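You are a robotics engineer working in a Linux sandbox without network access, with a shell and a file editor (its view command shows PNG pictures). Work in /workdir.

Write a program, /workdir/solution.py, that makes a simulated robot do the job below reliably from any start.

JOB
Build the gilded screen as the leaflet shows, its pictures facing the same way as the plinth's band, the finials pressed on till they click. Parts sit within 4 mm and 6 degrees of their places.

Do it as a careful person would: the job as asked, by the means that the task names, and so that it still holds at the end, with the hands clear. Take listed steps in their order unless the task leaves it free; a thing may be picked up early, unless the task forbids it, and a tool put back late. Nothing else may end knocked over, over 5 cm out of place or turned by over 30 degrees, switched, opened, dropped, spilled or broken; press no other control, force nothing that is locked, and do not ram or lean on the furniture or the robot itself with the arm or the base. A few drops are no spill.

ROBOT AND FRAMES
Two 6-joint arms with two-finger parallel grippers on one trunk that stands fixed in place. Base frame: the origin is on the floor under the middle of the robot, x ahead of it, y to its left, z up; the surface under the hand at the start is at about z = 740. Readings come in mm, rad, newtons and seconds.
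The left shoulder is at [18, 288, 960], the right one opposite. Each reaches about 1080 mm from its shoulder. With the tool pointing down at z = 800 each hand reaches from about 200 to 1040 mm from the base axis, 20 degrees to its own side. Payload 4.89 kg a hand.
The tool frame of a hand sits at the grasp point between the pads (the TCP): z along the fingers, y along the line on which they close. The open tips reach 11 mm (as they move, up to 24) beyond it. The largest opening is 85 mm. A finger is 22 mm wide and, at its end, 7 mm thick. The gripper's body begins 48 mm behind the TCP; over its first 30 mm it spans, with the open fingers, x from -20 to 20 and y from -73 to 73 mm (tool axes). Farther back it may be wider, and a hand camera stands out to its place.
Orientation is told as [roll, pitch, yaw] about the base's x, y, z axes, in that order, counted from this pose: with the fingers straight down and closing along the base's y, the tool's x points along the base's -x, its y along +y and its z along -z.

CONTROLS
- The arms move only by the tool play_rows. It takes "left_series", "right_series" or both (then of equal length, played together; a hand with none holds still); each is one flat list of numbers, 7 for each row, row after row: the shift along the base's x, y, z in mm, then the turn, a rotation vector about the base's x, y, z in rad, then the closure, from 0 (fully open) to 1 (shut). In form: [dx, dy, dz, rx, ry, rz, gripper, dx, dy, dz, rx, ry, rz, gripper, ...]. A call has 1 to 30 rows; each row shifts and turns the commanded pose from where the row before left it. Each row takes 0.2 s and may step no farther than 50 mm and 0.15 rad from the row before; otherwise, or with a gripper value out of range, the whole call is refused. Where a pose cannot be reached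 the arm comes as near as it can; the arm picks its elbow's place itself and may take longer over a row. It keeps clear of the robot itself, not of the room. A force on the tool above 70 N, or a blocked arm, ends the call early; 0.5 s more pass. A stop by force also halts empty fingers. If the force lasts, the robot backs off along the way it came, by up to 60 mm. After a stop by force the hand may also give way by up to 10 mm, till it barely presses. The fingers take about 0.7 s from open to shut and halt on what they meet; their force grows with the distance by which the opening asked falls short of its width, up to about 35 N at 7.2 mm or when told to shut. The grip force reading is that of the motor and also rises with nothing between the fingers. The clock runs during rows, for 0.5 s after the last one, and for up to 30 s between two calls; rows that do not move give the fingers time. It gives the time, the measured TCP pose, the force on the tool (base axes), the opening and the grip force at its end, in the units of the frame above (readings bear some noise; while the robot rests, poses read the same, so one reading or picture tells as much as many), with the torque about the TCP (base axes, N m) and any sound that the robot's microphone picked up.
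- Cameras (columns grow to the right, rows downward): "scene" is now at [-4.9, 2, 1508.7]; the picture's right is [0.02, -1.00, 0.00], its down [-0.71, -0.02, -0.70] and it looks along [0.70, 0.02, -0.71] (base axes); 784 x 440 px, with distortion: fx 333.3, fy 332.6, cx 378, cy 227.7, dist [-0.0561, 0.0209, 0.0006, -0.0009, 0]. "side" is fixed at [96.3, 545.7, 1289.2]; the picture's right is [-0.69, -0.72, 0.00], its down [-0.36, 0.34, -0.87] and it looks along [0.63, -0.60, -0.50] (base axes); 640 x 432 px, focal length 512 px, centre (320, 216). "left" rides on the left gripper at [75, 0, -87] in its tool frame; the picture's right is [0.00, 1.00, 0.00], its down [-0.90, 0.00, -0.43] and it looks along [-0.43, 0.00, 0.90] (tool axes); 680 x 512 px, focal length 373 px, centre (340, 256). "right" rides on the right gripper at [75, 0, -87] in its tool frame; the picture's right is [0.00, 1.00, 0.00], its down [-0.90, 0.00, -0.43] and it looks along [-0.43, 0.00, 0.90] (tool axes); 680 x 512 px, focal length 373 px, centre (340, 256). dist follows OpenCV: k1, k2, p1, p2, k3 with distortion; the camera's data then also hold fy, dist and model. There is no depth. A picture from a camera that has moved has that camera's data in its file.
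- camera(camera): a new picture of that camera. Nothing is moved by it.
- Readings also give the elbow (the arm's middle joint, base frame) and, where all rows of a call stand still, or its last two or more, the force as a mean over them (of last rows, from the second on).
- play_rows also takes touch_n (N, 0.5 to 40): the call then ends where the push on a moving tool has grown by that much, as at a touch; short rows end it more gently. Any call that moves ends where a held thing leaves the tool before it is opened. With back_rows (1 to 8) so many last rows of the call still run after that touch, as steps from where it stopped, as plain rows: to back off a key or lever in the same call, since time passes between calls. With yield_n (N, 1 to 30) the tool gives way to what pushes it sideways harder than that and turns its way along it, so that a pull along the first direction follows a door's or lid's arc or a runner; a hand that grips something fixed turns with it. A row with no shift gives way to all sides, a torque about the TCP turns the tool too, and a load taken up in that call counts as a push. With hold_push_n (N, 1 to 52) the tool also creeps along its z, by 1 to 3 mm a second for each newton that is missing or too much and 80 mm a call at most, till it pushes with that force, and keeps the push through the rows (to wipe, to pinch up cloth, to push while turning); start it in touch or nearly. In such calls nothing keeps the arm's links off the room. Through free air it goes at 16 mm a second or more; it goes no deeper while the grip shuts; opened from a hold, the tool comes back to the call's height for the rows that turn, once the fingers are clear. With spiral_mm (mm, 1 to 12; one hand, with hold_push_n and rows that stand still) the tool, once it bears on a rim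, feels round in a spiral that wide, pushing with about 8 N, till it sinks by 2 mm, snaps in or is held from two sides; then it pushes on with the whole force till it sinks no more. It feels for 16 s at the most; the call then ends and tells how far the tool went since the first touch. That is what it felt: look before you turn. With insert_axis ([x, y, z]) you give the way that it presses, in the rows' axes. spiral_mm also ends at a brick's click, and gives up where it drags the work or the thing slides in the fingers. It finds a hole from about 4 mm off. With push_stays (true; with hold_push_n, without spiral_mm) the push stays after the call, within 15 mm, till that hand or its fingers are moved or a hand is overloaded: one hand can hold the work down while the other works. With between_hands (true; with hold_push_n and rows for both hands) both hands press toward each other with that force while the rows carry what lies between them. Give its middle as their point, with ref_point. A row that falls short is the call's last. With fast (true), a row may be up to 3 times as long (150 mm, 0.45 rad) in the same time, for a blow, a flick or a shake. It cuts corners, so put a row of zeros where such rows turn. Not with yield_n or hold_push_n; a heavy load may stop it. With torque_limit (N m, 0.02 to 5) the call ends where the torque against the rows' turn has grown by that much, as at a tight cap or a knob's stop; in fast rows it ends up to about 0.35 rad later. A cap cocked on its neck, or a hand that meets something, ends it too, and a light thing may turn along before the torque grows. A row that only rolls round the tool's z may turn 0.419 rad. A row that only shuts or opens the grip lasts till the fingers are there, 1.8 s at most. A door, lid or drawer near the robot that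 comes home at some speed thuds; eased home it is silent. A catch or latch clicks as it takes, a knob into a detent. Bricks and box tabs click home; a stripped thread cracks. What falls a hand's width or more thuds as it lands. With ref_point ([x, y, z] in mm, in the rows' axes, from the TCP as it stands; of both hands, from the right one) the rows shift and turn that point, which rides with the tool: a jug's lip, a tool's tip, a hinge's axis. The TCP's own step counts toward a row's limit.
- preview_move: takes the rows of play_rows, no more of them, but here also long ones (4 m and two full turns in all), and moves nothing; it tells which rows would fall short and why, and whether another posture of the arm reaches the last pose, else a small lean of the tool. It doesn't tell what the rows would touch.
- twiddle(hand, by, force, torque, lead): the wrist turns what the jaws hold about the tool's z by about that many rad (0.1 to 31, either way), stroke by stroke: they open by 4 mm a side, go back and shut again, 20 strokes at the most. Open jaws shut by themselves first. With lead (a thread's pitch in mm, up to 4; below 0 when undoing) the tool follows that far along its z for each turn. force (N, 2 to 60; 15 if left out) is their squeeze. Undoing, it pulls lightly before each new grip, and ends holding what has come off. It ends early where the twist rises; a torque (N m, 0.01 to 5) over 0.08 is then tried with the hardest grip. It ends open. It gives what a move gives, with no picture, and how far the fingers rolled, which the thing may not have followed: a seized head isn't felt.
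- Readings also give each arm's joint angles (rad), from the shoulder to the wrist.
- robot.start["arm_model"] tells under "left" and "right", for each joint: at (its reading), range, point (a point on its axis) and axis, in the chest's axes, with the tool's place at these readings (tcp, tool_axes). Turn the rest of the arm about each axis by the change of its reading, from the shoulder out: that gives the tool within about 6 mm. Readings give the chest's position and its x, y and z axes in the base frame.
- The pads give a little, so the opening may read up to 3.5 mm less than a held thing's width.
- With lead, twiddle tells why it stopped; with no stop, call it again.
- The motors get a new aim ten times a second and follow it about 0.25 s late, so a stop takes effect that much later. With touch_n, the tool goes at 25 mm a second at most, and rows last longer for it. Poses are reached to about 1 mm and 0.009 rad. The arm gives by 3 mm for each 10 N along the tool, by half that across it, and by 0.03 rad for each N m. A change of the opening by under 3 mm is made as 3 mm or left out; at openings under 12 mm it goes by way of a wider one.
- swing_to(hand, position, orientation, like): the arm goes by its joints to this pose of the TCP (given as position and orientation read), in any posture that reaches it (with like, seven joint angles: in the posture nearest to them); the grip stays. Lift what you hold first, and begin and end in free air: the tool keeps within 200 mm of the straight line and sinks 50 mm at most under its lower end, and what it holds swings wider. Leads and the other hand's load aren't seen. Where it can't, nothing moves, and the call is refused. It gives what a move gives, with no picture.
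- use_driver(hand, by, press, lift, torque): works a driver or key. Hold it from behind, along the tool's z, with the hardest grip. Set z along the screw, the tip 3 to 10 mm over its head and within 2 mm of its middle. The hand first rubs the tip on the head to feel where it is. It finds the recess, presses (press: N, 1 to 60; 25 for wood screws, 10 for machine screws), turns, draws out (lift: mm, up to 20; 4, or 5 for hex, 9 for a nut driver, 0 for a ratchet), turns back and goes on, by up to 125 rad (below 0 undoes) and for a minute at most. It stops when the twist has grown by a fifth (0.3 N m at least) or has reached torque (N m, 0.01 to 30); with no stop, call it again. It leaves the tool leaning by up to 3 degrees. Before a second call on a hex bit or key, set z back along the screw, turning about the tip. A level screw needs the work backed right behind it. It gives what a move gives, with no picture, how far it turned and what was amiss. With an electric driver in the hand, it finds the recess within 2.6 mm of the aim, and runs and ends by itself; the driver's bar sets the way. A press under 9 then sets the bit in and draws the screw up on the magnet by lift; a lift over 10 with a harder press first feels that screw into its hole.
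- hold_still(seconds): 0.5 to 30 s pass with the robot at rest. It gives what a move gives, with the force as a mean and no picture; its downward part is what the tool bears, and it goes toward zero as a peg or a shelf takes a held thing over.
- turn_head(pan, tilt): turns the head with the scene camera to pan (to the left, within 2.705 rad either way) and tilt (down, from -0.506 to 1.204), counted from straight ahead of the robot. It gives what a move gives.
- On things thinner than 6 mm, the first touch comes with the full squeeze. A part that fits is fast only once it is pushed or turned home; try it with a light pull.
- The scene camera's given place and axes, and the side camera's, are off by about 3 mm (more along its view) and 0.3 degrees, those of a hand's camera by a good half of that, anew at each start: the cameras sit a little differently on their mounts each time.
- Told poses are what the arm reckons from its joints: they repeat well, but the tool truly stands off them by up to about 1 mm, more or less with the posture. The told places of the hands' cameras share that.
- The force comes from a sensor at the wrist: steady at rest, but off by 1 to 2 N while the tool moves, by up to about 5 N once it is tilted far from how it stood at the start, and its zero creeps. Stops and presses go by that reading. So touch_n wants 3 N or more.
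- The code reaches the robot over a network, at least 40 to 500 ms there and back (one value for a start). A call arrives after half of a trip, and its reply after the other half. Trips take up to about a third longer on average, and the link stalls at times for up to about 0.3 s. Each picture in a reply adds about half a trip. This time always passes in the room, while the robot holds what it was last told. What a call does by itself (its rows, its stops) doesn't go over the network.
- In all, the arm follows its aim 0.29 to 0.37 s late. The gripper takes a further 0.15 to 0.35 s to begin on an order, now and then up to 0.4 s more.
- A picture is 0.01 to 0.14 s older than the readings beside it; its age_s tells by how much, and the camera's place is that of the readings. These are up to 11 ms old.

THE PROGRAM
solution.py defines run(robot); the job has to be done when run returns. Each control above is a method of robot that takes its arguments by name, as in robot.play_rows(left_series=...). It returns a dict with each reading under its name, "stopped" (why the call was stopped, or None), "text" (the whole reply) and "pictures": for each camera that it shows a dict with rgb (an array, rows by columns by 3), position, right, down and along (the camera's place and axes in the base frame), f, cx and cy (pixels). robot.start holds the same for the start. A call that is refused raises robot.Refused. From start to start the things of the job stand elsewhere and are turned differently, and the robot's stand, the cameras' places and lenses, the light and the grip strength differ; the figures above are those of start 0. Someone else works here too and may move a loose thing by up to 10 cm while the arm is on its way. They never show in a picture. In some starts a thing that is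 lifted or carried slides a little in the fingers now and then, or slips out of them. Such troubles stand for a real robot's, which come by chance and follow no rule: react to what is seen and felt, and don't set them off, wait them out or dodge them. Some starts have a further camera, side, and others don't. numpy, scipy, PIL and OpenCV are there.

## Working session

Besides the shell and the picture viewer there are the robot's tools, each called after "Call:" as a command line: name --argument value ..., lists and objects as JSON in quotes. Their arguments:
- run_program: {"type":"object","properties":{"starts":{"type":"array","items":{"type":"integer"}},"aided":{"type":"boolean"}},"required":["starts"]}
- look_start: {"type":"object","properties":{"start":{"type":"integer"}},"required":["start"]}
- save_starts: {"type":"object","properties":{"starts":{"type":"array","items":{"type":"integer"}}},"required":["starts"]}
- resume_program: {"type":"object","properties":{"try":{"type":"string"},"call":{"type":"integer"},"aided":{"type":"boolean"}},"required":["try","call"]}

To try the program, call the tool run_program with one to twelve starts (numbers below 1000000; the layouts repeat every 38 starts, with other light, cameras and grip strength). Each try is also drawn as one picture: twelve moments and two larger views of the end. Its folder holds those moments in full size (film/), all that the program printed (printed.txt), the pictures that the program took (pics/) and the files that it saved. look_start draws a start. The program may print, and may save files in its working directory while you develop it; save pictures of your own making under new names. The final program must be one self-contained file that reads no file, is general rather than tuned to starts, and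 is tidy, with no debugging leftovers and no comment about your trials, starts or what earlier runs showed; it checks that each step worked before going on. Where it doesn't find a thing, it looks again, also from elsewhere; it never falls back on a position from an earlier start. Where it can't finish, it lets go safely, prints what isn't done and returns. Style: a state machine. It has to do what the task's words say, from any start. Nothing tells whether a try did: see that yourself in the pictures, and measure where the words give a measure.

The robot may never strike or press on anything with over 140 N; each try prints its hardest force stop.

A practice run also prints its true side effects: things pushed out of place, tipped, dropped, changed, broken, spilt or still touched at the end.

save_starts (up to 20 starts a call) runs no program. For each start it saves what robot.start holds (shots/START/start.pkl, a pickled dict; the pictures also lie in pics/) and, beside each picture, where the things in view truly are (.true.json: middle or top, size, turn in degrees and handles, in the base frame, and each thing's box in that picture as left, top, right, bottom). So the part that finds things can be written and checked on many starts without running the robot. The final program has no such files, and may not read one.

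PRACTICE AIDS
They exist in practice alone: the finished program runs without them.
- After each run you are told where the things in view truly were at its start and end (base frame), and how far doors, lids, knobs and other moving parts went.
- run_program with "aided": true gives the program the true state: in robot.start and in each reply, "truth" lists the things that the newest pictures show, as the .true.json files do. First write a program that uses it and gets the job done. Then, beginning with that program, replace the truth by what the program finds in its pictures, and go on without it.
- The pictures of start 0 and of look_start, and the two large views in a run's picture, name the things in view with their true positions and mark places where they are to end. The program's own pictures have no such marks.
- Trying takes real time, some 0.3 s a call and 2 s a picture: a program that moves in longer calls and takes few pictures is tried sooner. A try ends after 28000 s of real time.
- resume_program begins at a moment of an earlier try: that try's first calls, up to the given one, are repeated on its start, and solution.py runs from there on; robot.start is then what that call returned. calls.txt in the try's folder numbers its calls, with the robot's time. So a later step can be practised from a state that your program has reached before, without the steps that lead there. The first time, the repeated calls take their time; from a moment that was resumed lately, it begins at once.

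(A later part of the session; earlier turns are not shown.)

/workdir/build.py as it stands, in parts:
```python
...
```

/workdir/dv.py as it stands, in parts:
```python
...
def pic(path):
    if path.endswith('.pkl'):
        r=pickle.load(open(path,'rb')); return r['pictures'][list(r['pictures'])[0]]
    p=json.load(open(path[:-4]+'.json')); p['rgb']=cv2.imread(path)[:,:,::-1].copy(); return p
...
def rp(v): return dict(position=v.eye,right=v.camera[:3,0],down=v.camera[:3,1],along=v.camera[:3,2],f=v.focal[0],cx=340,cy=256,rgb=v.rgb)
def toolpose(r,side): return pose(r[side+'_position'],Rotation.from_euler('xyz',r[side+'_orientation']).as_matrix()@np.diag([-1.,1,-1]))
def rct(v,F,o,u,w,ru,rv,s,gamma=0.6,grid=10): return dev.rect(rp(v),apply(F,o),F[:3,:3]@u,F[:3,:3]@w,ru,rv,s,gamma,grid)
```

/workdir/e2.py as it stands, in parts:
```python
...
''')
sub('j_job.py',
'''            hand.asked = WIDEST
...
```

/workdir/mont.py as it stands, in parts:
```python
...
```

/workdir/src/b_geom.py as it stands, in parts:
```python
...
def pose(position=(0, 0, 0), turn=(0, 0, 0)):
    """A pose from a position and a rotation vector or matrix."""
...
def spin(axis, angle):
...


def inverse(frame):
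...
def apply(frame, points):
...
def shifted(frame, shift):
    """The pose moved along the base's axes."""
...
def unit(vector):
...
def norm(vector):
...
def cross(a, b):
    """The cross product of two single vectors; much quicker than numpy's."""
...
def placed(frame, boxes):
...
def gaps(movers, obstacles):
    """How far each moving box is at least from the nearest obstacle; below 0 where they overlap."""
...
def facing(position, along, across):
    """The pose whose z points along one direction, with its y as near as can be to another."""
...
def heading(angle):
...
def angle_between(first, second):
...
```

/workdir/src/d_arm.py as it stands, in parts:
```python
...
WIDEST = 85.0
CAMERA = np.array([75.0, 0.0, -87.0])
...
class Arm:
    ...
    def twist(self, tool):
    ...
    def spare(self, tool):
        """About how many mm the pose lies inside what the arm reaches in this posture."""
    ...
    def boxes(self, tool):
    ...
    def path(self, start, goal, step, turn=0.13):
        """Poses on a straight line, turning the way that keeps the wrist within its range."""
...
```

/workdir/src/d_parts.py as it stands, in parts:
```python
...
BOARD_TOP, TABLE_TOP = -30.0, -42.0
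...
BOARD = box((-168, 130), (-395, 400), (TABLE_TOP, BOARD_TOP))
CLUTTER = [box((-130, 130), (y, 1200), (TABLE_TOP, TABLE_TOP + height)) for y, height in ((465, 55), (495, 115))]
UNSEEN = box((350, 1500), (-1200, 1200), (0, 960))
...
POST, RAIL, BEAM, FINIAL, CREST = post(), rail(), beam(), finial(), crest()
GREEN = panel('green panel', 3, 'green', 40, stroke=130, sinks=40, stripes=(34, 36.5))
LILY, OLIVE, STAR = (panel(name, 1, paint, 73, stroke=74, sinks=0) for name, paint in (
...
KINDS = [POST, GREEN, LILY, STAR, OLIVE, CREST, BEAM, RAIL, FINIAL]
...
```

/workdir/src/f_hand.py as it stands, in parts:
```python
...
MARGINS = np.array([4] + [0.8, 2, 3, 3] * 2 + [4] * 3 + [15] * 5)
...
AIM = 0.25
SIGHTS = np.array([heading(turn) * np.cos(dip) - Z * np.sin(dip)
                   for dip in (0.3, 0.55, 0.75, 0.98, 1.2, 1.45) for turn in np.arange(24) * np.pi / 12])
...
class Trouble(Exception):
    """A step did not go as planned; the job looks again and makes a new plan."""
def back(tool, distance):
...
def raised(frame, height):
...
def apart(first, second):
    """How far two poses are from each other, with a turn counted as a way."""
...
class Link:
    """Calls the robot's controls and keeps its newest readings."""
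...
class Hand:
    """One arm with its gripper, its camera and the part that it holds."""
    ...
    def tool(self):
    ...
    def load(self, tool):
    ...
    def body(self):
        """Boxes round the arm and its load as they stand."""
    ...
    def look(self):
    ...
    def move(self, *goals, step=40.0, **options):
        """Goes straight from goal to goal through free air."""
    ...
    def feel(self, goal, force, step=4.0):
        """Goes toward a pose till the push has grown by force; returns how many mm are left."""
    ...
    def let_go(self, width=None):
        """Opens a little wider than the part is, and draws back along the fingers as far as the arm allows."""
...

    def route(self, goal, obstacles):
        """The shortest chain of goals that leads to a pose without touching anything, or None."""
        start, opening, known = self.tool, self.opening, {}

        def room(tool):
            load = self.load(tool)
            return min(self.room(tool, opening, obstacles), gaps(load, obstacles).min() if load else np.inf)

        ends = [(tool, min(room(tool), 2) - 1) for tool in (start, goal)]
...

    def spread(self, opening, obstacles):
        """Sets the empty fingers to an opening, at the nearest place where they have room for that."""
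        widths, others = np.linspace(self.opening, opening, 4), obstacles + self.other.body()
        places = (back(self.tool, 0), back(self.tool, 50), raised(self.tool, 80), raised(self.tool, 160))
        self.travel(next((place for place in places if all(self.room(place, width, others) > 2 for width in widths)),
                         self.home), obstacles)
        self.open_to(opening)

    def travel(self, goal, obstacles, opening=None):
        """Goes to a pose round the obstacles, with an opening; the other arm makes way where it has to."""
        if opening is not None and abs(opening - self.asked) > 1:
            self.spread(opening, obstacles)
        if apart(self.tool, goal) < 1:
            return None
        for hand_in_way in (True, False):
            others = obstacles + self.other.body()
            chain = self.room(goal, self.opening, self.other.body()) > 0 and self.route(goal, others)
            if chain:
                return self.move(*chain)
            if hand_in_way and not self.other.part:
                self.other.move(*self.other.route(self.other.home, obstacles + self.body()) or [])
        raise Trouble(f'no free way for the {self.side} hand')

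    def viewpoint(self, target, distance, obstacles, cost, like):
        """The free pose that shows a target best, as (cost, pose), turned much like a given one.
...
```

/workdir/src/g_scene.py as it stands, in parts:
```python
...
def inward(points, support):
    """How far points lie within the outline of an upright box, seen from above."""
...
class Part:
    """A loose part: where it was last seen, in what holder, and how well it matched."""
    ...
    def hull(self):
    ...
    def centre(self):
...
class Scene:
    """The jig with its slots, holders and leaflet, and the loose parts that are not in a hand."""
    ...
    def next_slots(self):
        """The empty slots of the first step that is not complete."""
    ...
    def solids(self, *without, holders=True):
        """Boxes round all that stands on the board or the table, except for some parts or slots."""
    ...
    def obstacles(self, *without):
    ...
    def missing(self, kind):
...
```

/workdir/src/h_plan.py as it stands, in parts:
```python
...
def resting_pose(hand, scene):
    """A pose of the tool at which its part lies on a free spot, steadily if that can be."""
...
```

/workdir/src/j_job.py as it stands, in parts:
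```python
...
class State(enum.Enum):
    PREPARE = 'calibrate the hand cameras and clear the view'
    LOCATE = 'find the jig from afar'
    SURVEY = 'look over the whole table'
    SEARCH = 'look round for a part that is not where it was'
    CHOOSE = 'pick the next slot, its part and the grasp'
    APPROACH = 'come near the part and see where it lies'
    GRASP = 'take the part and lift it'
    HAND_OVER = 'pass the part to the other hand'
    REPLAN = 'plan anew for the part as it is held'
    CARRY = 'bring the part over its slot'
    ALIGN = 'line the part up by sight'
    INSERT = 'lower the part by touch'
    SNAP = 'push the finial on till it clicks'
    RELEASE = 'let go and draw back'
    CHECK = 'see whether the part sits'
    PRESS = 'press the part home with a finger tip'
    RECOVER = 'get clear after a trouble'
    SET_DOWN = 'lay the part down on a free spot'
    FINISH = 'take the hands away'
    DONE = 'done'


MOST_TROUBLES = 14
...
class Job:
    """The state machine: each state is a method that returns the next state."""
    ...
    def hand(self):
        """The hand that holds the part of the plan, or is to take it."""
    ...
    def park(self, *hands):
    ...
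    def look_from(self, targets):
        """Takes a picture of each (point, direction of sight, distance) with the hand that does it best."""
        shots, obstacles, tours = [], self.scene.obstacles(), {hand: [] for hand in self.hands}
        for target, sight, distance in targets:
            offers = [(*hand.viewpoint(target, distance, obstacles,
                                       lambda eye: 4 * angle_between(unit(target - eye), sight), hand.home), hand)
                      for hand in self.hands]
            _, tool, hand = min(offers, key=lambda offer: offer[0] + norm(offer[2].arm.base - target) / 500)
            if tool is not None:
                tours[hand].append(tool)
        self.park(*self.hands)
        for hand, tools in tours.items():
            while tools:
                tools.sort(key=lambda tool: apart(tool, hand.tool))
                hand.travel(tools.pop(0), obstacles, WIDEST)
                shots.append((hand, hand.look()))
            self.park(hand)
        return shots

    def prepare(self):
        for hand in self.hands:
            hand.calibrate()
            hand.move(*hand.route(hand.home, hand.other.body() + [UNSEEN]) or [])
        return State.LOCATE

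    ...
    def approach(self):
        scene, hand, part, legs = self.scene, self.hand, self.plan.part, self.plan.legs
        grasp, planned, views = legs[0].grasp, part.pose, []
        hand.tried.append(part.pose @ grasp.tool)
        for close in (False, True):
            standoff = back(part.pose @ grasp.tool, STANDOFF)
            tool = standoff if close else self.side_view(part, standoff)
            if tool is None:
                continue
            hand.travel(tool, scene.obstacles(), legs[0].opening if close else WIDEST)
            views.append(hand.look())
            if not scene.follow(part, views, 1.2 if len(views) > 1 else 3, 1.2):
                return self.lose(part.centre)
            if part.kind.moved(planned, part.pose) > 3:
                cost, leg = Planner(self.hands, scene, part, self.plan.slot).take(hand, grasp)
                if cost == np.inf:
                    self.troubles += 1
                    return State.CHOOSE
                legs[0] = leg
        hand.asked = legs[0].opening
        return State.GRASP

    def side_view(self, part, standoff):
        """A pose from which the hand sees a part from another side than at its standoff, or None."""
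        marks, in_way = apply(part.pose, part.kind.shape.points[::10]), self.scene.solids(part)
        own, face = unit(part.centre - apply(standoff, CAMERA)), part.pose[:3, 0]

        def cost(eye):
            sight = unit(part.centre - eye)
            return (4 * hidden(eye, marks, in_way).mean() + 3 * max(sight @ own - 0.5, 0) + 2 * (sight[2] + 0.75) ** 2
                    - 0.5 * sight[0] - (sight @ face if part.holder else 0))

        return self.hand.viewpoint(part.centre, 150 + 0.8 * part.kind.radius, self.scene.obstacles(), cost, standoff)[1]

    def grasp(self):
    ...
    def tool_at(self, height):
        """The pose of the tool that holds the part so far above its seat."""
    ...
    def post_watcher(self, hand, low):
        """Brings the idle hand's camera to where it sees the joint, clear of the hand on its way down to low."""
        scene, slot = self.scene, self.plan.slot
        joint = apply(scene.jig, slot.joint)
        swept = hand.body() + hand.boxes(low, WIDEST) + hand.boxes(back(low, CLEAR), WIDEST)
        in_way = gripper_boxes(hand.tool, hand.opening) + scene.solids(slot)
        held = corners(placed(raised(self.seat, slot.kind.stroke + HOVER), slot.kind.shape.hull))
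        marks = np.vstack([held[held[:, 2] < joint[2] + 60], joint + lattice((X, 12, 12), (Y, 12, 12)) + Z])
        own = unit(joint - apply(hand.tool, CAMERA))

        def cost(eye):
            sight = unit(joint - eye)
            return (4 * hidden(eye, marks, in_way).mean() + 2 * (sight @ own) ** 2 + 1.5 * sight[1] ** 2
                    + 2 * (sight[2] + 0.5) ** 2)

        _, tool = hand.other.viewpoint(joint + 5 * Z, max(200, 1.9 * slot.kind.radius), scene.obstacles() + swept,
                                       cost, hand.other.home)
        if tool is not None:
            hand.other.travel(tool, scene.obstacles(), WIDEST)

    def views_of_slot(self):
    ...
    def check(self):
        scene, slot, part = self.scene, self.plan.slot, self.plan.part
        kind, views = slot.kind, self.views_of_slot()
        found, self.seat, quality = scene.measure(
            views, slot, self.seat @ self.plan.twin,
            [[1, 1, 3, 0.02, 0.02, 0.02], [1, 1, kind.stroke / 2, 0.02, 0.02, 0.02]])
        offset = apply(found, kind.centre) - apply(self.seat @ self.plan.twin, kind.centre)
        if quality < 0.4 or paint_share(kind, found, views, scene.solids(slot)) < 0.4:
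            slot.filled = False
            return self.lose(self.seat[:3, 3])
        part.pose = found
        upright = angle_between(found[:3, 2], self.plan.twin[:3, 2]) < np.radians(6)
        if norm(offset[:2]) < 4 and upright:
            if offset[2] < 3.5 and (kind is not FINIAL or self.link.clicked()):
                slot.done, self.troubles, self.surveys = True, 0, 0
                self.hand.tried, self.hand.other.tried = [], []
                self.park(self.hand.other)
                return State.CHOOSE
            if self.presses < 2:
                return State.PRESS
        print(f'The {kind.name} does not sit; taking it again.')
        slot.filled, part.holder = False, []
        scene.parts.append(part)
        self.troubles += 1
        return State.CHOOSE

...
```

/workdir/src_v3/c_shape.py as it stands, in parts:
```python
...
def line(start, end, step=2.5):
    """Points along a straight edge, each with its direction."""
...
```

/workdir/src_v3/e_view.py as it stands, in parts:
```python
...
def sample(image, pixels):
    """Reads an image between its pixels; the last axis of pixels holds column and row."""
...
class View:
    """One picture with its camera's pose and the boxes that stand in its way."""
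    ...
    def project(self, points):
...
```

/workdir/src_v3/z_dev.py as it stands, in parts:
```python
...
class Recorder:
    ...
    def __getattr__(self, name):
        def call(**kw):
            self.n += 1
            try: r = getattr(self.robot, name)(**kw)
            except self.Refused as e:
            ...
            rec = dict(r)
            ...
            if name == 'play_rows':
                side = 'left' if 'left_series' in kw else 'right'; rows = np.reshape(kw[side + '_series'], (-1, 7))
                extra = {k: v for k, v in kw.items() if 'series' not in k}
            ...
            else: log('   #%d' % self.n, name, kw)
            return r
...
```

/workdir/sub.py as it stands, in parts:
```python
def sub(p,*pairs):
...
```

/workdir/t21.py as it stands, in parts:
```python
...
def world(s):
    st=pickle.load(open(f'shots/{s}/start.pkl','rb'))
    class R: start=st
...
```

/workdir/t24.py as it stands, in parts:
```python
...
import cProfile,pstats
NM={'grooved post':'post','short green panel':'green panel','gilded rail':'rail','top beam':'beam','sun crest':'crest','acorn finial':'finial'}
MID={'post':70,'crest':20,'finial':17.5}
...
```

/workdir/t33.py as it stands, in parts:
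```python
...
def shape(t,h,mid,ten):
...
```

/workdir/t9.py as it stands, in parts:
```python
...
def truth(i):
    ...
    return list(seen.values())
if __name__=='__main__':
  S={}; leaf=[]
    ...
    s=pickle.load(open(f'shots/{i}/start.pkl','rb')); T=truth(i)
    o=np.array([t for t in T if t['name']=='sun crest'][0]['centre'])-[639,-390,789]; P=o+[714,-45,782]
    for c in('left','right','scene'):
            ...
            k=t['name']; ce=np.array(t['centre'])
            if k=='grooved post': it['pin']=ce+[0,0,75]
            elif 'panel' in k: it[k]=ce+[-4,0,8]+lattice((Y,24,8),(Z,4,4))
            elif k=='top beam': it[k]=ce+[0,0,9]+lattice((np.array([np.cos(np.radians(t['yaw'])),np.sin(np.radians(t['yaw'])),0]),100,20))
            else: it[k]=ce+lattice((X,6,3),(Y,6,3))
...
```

```bash
cd /workdir && cat > sim.py <<'E'
"""kinematic dry run of the state machine with perfect perception: sim.py MODE seeds..."""
from dv import *
import dv as DV, traceback
from t9 import truth
K={k.name:k for k in KINDS}
NM={'grooved post':'post','short green panel':'green panel','gilded rail':'rail','top beam':'beam','sun crest':'crest','acorn finial':'finial'}
class Rob:
    Refused=ZeroDivisionError
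    def __init__(s,st): s.start=st; s.r={k:v for k,v in st.items() if k!='pictures'}; s.job=None; s.worst=(99,''); s.n=0; s.state=''
    def play_rows(s,**k):
        side='left' if 'left_series' in k else 'right'; h=s.job.hands[side=='right']; t=h.tool; s.n+=1
        ob=s.job.scene.obstacles(*([s.job.plan.part] if s.job.plan and s.state in('GRASP','HAND_OVER') else []),*([s.job.plan.slot] if s.job.plan and s.state in ('RELEASE','PRESS') else []))
        for row in np.reshape(k[side+'_series'],(-1,7)):
            assert norm(row[:3])<=50 and norm(row[3:6])<=.15,row
            t=pose(t[:3,3]+row[:3],pose(turn=row[3:6])[:3,:3]@t[:3,:3]); w=WIDEST*(1-row[6])
            if w<1 and s.job.plan and s.state!='PRESS': w=[l.grasp.width for l in s.job.plan.legs if l.hand is h][0]
            g=min(gaps(h.boxes(t,w),ob+h.other.boxes(h.other.tool,h.other.opening)).min(),h.arm.spare(t)+12)
            if g<s.worst[0]: s.worst=(round(g,1),s.state,s.job.plan.part.kind.name if s.job.plan else '')
        s.r.update({side+'_position':t[:3,3],side+'_orientation':Rotation.from_matrix(t[:3,:3]*(-1,1,-1)).as_euler('xyz'),side+'_width':w,'stopped':None})
        return s.r
def lay(sc,kind,xy,yaw,rest=None):
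    rest=rest or [r for r in kind.rests if not r.holder][0]
    f=pose((*xy,0),yaw*Z)@rest.frame; f=shifted(f,(xy[0],xy[1],0)-apply(f,kind.centre)); p=apply(f,kind.shape.points); on=inward(p,BOARD)>0
    if inward(apply(f,kind.centre),BOARD)<=0 and inward(p,BOARD).max()>-0.5: return None
    f=raised(f,(BOARD_TOP if on.any() else TABLE_TOP)-p[:,2].min()); part=Part(kind,sc.jig@f)
    return part if gaps(part.hull[:1],sc.solids()+sc.leaflet+placed(sc.jig,CLUTTER)).min()>0 else None
def world(seed,mode):
    s=seed%38; rng=np.random.default_rng(seed); T=truth(s)
    c=np.mean([t['centre'] for t in T if t['name']=='grooved post'],0)
    known={}
    for f in glob.glob('v/found*.pkl'):
        known[int(f[7:-4])]=pickle.load(open(f,'rb'))
    crest=[t for t in T if t['name']=='sun crest'][0]['centre']
    sc=Scene(pose((crest[0]+75,crest[1]+345,782)))
    sc.leaflet=placed(sc.jig@inverse(known[0][0]),known[0][1])
    if s in known: sc.jig,sc.leaflet=known[s][:2]
    for t in T:
        k=K[NM.get(t['name'],t['name'])]; rest=k.rests[0]
        if rest.holder:
            z=sc.jig[2,3]+BOARD_TOP+rest.key_height+rest.frame[2,3]
            p=Part(k,pose((*t['centre'][:2],z)),rest.holder); sc.parts.append(p); sc.holders+=placed(p.pose,p.holder)
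    loose=[(K[n],p) for n,p in known[s][3] if not K[n].rests[0].holder] if s in known else []
    for k,p in loose: sc.parts.append(Part(k,p))
    for t in T:
        k=K[NM.get(t['name'],t['name'])]
        if not k.rests[0].holder and sc.missing(k):
            xy=np.array(t['centre'][:2])-sc.jig[:2,3]
            for i in range(300):
                p=lay(sc,k,xy+rng.normal(size=2)*i*.3,np.radians(t['yaw']+(90 if k is not FINIAL else 0)))
                if p: sc.parts.append(p); break
    while sc.missing(FINIAL):
        p=lay(sc,FINIAL,rng.uniform((-210,-150),(100,440)),rng.uniform(0,7))
        if p: sc.parts.append(p)
    if mode!='plain':
        for old in list(sc.parts):
            if (mode=='moved' and not old.holder) or (mode=='fallen' and rng.random()<0.3):
                sc.parts.remove(old); xy=apply(inverse(sc.jig),old.centre)[:2]
                while True:
                    rests=[r for r in old.kind.rests if not r.holder]
                    p=lay(sc,old.kind,xy+heading(rng.uniform(0,7))[:2]*rng.uniform(20,100 if mode=='moved' else 200),rng.uniform(0,7),rests[rng.integers(len(rests))] if mode=='fallen' else None)
                    if p and p.centre[0]>380: sc.parts.append(p); break
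    return sc
Hand.look=lambda s:None
Scene.follow=lambda *a:True
Scene.measure=lambda s,v,slot,f,*a:(f,s.jig@slot.seat,.8)
DV.best_polish=lambda k,f,*a:(f,.8); DV.paint_share=lambda *a:1; Link.clicked=lambda s:True
def _ins(j): j.hand.feel(j.tool_at(j.plan.sink),5); return State.RELEASE
Job.insert=_ins
def _survey(j): j.surveys+=1; return State.CHOOSE
Job.survey=_survey; Job.search=lambda j:State.CHOOSE
def _sd(j):
    h,p=j.hand,j.plan.part; t=resting_pose(h,j.scene); h.travel(raised(t,20),j.scene.obstacles()); h.feel(t,4); f=h.tool@h.grip; h.let_go()
    c=apply(inverse(j.scene.jig)@f,p.kind.centre); up=f[2,:3]
    rest=min((r for r in p.kind.rests if not r.holder),key=lambda r:norm(r.frame[2,:3]-up))
    j.scene.parts.append(lay(j.scene,p.kind,c[:2],0.3,rest) or Part(p.kind,f)); j.troubles+=1; j.plan=None; return State.CHOOSE
Job.set_down=_sd
def go(arg):
    mode,seed=arg; t0=time.time(); sc=world(seed,mode); rob=Rob(pickle.load(open(f'shots/{seed%38}/start.pkl','rb'))); j=rob.job=Job(rob); j.scene=sc; out=[]
    DV.print=lambda *a:None
    st=State.CHOOSE
    for h in j.hands: h.move(h.home)
    rob.worst=(99,)
    def at(p): return str(apply(inverse(sc.jig),p.centre).round().astype(int))
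    while st is not State.DONE:
        rob.state=st.name; t=time.time(); was=st
        try: st=getattr(j,st.name.lower())()
        except Trouble as e:
            out.append(f'{st.name[:4]}:{j.plan.part.kind.name[:4]+at(j.plan.part) if j.plan else ""}:{str(e)[:14]}'); j.troubles+=1
            if st is State.FINISH: break
            pickle.dump((sc.jig,),open('v/x.pkl','wb'))
            st=State.RECOVER if j.troubles<MOST_TROUBLES+4 else State.FINISH
        except Exception: out.append(traceback.format_exc()); break
        if was is State.CHOOSE:
            p=j.plan
            if p and (len(p.legs)>1 or p.twin is None or p.cost>8): out.append(f"{p.part.kind.name[:4]}{at(p.part)}{'>'.join(l.hand.side[0] for l in p.legs)}{'-aside' if p.twin is None else ''} c{p.cost:.0f}")
            if not p and sc.next_slots():
                slot=sc.next_slots()[0]; part=[p for p in sc.parts if p.kind is slot.kind][0]; out.append(f'NONE {slot.kind.name}{at(part)}')
                sc.parts.remove(part); slot.filled=True; j.troubles=0; st=State.CHOOSE
        if time.time()-t>25: out.append(f'slow {was.name} {time.time()-t:.0f}')
    return f'{seed} {sc.jig[:2,3].round()} n{rob.n} {time.time()-t0:.0f}s worst{rob.worst} '+' | '.join(out[:14])
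if __name__=='__main__':
    from multiprocessing import Pool
    for o in Pool(2).imap(go,[(sys.argv[1],int(a)) for a in sys.argv[2:]]): sys.stdout.write(o.replace('np.float64','')+'\n'); sys.stdout.flush()
E
OMP_NUM_THREADS=1 timeout 560 python sim.py plain 5 6 9 10
```

```text
5 [615.   5.] n346 101s worst((-1.1), 'GRASP', 'finial') NONE rail[137 412 -31]
6 [665. -46.] n352 108s worst((1.7), 'GRASP', 'finial') 
9 [564. 105.] n412 324s worst((1.1), 'GRASP', 'crest') rail[117 276 -22]l-aside c3 | slow CHOOSE 36 | fini[-161  430  -32]l-aside c2 | NONE finial[ 47 430 -32] | fini[ 96 432 -32]l-aside c4 | CARR:cres[ -75 -345   14]:no free way fo | slow CARRY 43 | CARR:cres[ -75 -345   14]:no free way fo | slow CARRY 36 | CARR:cres[ -75 -345   14]:no free way fo | slow CARRY 36 | cres[-130 -120  -26]r>l c6
10 [765.   4.] n377 113s worst((1.3), 'GRASP', 'finial') rail[148 349 -33]l>r c7 | APPR:fini[ 85 129 -20]:no free way fo | fini[ 85 129 -20]l c10 | APPR:fini[ 85 129 -20]:no free way fo | fini[ 85 129 -20]l-aside c4
```

```bash
cd /workdir && cat > t46.py <<'E'
from dv import *
from t9 import truth
ims=[]
for s in range(38):
    st=pickle.load(open(f'shots/{s}/start.pkl','rb')); T=truth(s)
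    crest=[t for t in T if t['name']=='sun crest'][0]['centre']; jig=pose((crest[0]+75,crest[1]+345,782))
    v=View(st['pictures']['scene'])
    xs,ys=np.meshgrid(np.arange(300,-300,-4.),np.arange(800,300,-4.),indexing='ij')
    P=apply(jig,np.stack([xs,ys,0*xs-42],-1).reshape(-1,3)); px=v.project(P).reshape(*xs.shape,2)
    im=np.ascontiguousarray(sample(st['pictures']['scene']['rgb'],px)[:,:,::-1])
    im=(np.power(im/255.,0.7)*255).astype(np.uint8)
    cv2.line(im,(int((800-465)/4),int((300-130)/4)),(int((800-465)/4),int((300+130)/4)),(0,0,255),1)
    cv2.putText(im,str(s),(2,12),0,0.45,(0,255,255),1); ims.append(im)
ims+= [0*ims[0]]*2
cv2.imwrite('v/clut.png',np.vstack([np.hstack(ims[i:i+10]) for i in range(0,40,10)]))
E
OMP_NUM_THREADS=1 python t46.py
```

```text
(no output)
```

View /workdir/v/clut.png

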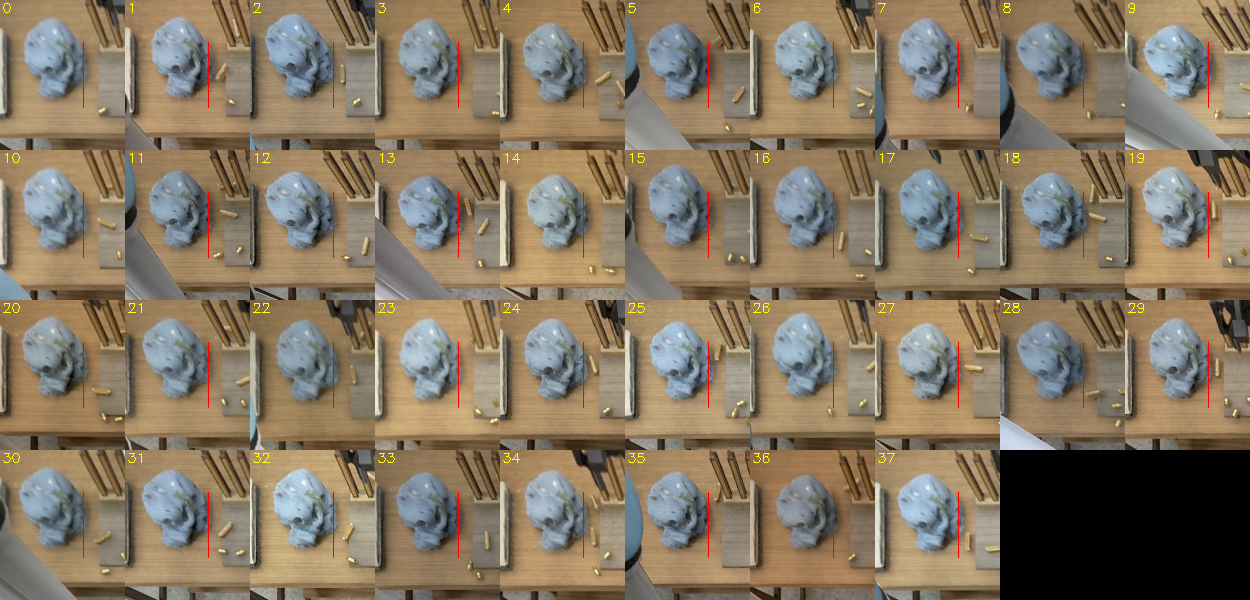

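```bash
cd /workdir && cat > t47.py <<'E'
from sim import *
import sim
tr=Hand.travel
def travel(h,goal,ob,opening=None):
    try: return tr(h,goal,ob,opening)
    except Trouble:
        pickle.dump((h.side,h.tool,goal,ob,h.opening,h.part.kind.name if h.part else None,h.grip,h.other.tool),open(f'v/route{sys.argv[2]}.pkl','wb'))
        for t in (h.tool,goal):
            sys.stdout.write(f"{h.side} {t[:3,3].round()} along {t[:3,2].round(2)} x {t[:3,0].round(2)} twist {h.arm.twist(t):.2f} spare {h.arm.spare(t):.0f} w {h.opening} {(gaps(h.boxes(t,h.opening),ob+h.other.body())-MARGINS).round()} {gaps(h.load(t),ob).round() if h.part else ''}\n")
        os._exit(0) if sys.stdout.flush() is None else 0
Hand.travel=travel
go((sys.argv[1],int(sys.argv[2])))
E
(OMP_NUM_THREADS=1 python t47.py plain 10 &  OMP_NUM_THREADS=1 python t47.py plain 9; wait)
```

```text
left [849. 175. 830.] along [ 0.43 -0.45 -0.79] x [-0.9  -0.27 -0.34] twist -0.31 spare 212 w 29.8 [ 14.  38.  46.  42.  25.  19.  20.  30.  37.  22.  38.  25.  50.  82.
  54.  44. 155.] 
left [851. 140. 814.] along [-0.01 -0.11 -0.99] x [ 0.1   0.99 -0.11] twist 1.52 spare 83 w 29.8 [  3.  15.  13.  23.  11.  20.  27.  46.  47.  27.  46.  59.  38.  53.
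  53. 110. 120.] 
right [ 440. -590. 1100.] along [-0. -0. -1.] x [-1. -0.  0.] twist -0.75 spare 201 w 85.0 [404. 348. 353. 382. 400. 348. 353. 382. 400. 453. 440. 437. 471. 432.
 432. 454. 131.] 
right [481. 156. 986.] along [ 0.83 -0.25 -0.51] x [-0.21 -0.97  0.13] twist -0.61 spare 41 w 85.0 [ 25.  24.  29.  31.  35.  60.  69.  79.  86.  43.  45.  48.  66.  69.
  39.  30. 118.] 
```

```bash
cd /workdir && python - <<'E'
s=open('src/f_hand.py').read()
a=s.index('    def route(self, goal, obstacles):'); b=s.index('    def spread(')
s=s[:a]+s[b:]
a=s.index('        for hand_in_way in (True, False):'); 
s=s[:a]+'''        if not self.goes(goal, obstacles):
            if self.other.part or apart(self.other.tool, self.other.home) < 20:
                raise Trouble(f'no free way for the {self.side} hand')
            if not (self.other.goes(self.other.home, obstacles) and self.goes(goal, obstacles)):
                raise Trouble(f'the other arm bars the way of the {self.side} hand')

    def viewpoints(self, target, distance, obstacles, cost, like):
        """Free poses that show a target from different sides, as (cost, pose), the best first.

        cost(eye) rates a place of the camera; the wrist is turned much as in the pose like.
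        """
        eyes = target - distance * SIGHTS
        prices, waiting, given = [cost(eye) for eye in eyes], [], []
        for index in np.argsort(prices):
            waiting.sort(key=lambda entry: entry[0])
            while waiting and waiting[0][0] <= prices[index]:
                total, tool = waiting.pop(0)
                if (all(apart(tool, other) > 100 for other in given)
                        and all(self.room(tool, opening, obstacles) > 12 for opening in (WIDEST, 40))):
                    given.append(tool)
                    yield total, tool
            level = facing(eyes[index], SIGHTS[index], np.cross(Z, SIGHTS[index]))
            for roll in np.arange(8) * np.pi / 4:
                tool = level @ spin(Z, roll) @ spin(Y, AIM) @ pose(-CAMERA)
                waiting.append((prices[index] + 0.1 * abs(self.arm.twist(tool) - self.arm.twist(like)), tool))

    def visit(self, viewpoints, obstacles):
        """Goes with open fingers to the first of some viewpoints that it can get to; tells whether it did."""
        self.spread(WIDEST, obstacles)
        return any(self.goes(tool, obstacles, roomy=True) for _, tool in itertools.islice(viewpoints, 4))


class Router:
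    """Finds a chain of straight moves that takes a hand to a goal.

    The way keeps 10 mm clear; near an end that has less, the clearance grows by widening for each mm.
    """

    def __init__(self, hand, goal, obstacles):
        self.hand, self.obstacles, self.known = hand, obstacles, {}
        self.start, self.goal, self.opening = hand.tool, goal, hand.opening
        self.ends = [(tool, min(self.room(tool), 2) - 1) for tool in (self.start, goal)]

    def room(self, tool):
        room, load = self.hand.room(tool, self.opening, self.obstacles), self.hand.load(tool)
        return min(room, gaps(load, self.obstacles).min()) if load else room

    def is_free(self, first, second, widening):
        key = first.tobytes(), second.tobytes(), widening
        if key not in self.known:
            self.known[key] = all(
                self.room(tool) >= min([10] + [least + widening * apart(tool, end) for end, least in self.ends])
                for tool in self.hand.arm.path(first, second, 15, 0.07))
        return self.known[key]

    def escapes(self, tool, widening):
        """Short chains that lead from a pose toward free air."""
        homeward = unit((self.hand.arm.base - tool[:3, 3]) * (1, 1, 0))
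        chains = [[tool]]
        for way in (Z, -tool[:3, 2], unit(Z + homeward), unit(Z - X)):
            steps = (shifted(tool, far * way) for far in (40, 90, 150, 220))
            chains += [[tool, step] for step in
                       itertools.takewhile(lambda step: self.is_free(tool, step, widening), steps)]
        return chains

    def plain(self, widening):
        """The shortest free chain by way of escapes and a place in mid-air, or None."""
        halfway = self.hand.arm.path(self.start, self.goal, 20)
        halfway = halfway[len(halfway) // 2]
        middles = [[], [self.hand.home]] + [[pose((x, halfway[1, 3], z), halfway[:3, :3])]
                                            for x, z in ((480, 1000), (480, 1120), (620, 1080))]
        chains = [out + middle + into[::-1] for out, middle, into in itertools.product(
            self.escapes(self.start, widening), middles, self.escapes(self.goal, widening))]
        chains.sort(key=lambda chain: sum(30 + apart(a, b) for a, b in zip(chain, chain[1:])))
        return next((chain[1:] for chain in chains
                     if all(self.is_free(a, b, widening) for a, b in zip(chain, chain[1:]))), None)

    def winding(self, widening):
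        """A free chain found by growing random branches from both ends till they meet, or None."""
        chance, trees = np.random.default_rng(0), ([[self.start]], [[self.goal]])
        for turn in range(600):
            own, other = trees[turn % 2], trees[1 - turn % 2]
            chain = max((own[index] for index in chance.integers(len(own), size=3)), key=lambda chain: chain[-1][2, 3])
            size = chance.uniform(0.2, 1)
            step = shifted(chain[-1], size * chance.normal((0, 0, 40), 30)) @ pose(turn=size * chance.normal(0, 0.2, 3))
            if self.is_free(chain[-1], step, widening):
                own.append(chain + [step])
                nearest = min(other, key=lambda rival: apart(rival[-1], step))
                if self.is_free(step, nearest[-1], widening):
                    return (own[-1] + nearest[::-1] if turn % 2 == 0 else nearest + own[-1][::-1])[1:]
        return None
'''
s=s.replace('''    def spread(self, opening, obstacles):
        """Sets the empty fingers to an opening, at the nearest place where they have room for that."""
''','''    def goes(self, goal, obstacles, roomy=False):
        """Goes to a pose round the obstacles and the other arm; tells whether there was a way.

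        Unless a roomy way is asked for, a narrow one is gone slowly and by touch.
        """
        if apart(self.tool, goal) < 1:
            return True
        if self.room(goal, self.opening, self.other.body()) < 0:
            return False
        router = Router(self, goal, obstacles + self.other.body())
        chain = router.plain(0.1)
        if chain:
            self.move(*chain)
        elif not roomy:
            chain = router.plain(0.02) or router.winding(0.02) or router.plain(0) or router.winding(0)
            self.move(*chain or [], step=15, touch_n=12)
        return bool(chain)

    def spread(self, opening, obstacles):
        """Sets the empty fingers to an opening, at the nearest place where they have room for that."""
        if abs(opening - self.asked) < 1:
            return
''')
s=s.replace('''        if opening is not None and abs(opening - self.asked) > 1:
            self.spread(opening, obstacles)
        if apart(self.tool, goal) < 1:
            return None
''','''        if opening is not None:
            self.spread(opening, obstacles)
''').replace('places = (back(self.tool, 0), back','places = (self.tool, back')
open('src/f_hand.py','w').write(s)
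from sub import sub
sub('j_job.py',
'''            offers = [(*hand.viewpoint(target, distance, obstacles,
                                       lambda eye: 4 * angle_between(unit(target - eye), sight), hand.home), hand)
                      for hand in self.hands]
            _, tool, hand = min(offers, key=lambda offer: offer[0] + norm(offer[2].arm.base - target) / 500)
            if tool is not None:
                tours[hand].append(tool)
''','''            offers = [(cost + norm(hand.arm.base - target) / 500, tool, hand) for hand in self.hands
                      for cost, tool in itertools.islice(hand.viewpoints(
                          target, distance, obstacles, lambda eye: 4 * angle_between(unit(target - eye), sight),
                          hand.home), 1)]
            if offers:
                _, tool, hand = min(offers, key=lambda offer: offer[0])
                tours[hand].append(tool)
''',
'''                hand.travel(tools.pop(0), obstacles, WIDEST)
                shots.append((hand, hand.look()))
''','''                if hand.visit([(0, tools.pop(0))], obstacles):
                    shots.append((hand, hand.look()))
''',
'''            hand.move(*hand.route(hand.home, hand.other.body() + [UNSEEN]) or [])
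''','''            hand.goes(hand.home, [UNSEEN])
''',
'''            tool = standoff if close else self.side_view(part, standoff)
            if tool is None:
                continue
            hand.travel(tool, scene.obstacles(), legs[0].opening if close else WIDEST)
''','''            if close:
                hand.travel(standoff, scene.obstacles(), legs[0].opening)
            elif not hand.visit(self.side_views(part, standoff), scene.obstacles()):
                continue
''',
'''    def side_view(self, part, standoff):
        """A pose from which the hand sees a part from another side than at its standoff, or None."""''','''    def side_views(self, part, standoff):
        """Poses from which the hand sees a part from another side than at its standoff."""''',
'''        return self.hand.viewpoint(part.centre, 150 + 0.8 * part.kind.radius, self.scene.obstacles(), cost, standoff)[1]''',
'''        return self.hand.viewpoints(part.centre, 150 + 0.8 * part.kind.radius, self.scene.obstacles(), cost, standoff)''',
'''        _, tool = hand.other.viewpoint(joint + 5 * Z, max(200, 1.9 * slot.kind.radius), scene.obstacles() + swept,
                                       cost, hand.other.home)
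        if tool is not None:
            hand.other.travel(tool, scene.obstacles(), WIDEST)
''','''        places = hand.other.viewpoints(joint + 5 * Z, max(200, 1.9 * slot.kind.radius), scene.obstacles() + swept,
                                       cost, hand.other.home)
        if not hand.other.visit(places, scene.obstacles()):
            self.park(hand.other)
''',
'''        hand.tried.append(part.pose @ grasp.tool)
''','''        hand.tried.append(part.pose @ grasp.tool)
        self.park(hand.other)
''',
'''                self.park(self.hand.other)
                return State.CHOOSE''','''                return State.CHOOSE''')
E
OMP_NUM_THREADS=1 timeout 560 python sim.py plain 9 10 5 6
```

```text
9 [564. 105.] n394 219s worst((1.5), 'GRASP', 'finial') rail[117 276 -22]l-aside c3 | slow CHOOSE 39 | fini[-161  430  -32]l-aside c2 | slow CHOOSE 25 | NONE finial[ 47 430 -32] | fini[ 96 432 -32]l-aside c4
10 [765.   4.] n355 128s worst((1.6), 'GRASP', 'finial') rail[148 349 -33]l>r c7
5 [615.   5.] n348 114s worst((-1.3), 'GRASP', 'finial') NONE rail[137 412 -31]
6 [665. -46.] n358 128s worst((1.1), 'GRASP', 'finial') 
```

```bash
cd /workdir && python build.py dev && sed -i 's/Pool(2)/Pool(int(os.environ.get("NP",2)))/' sim.py && rm -rf runs/015_* runs/01[0-4]_*/pics 2>/dev/null; (NP=1 OMP_NUM_THREADS=1 nohup nice -n 19 python sim.py plain 21 22 23 24 26 27 28 29 30 31 32 33 34 35 36 > v/sim_plain.txt 2>&1 &)
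```

```text
(no output)
```

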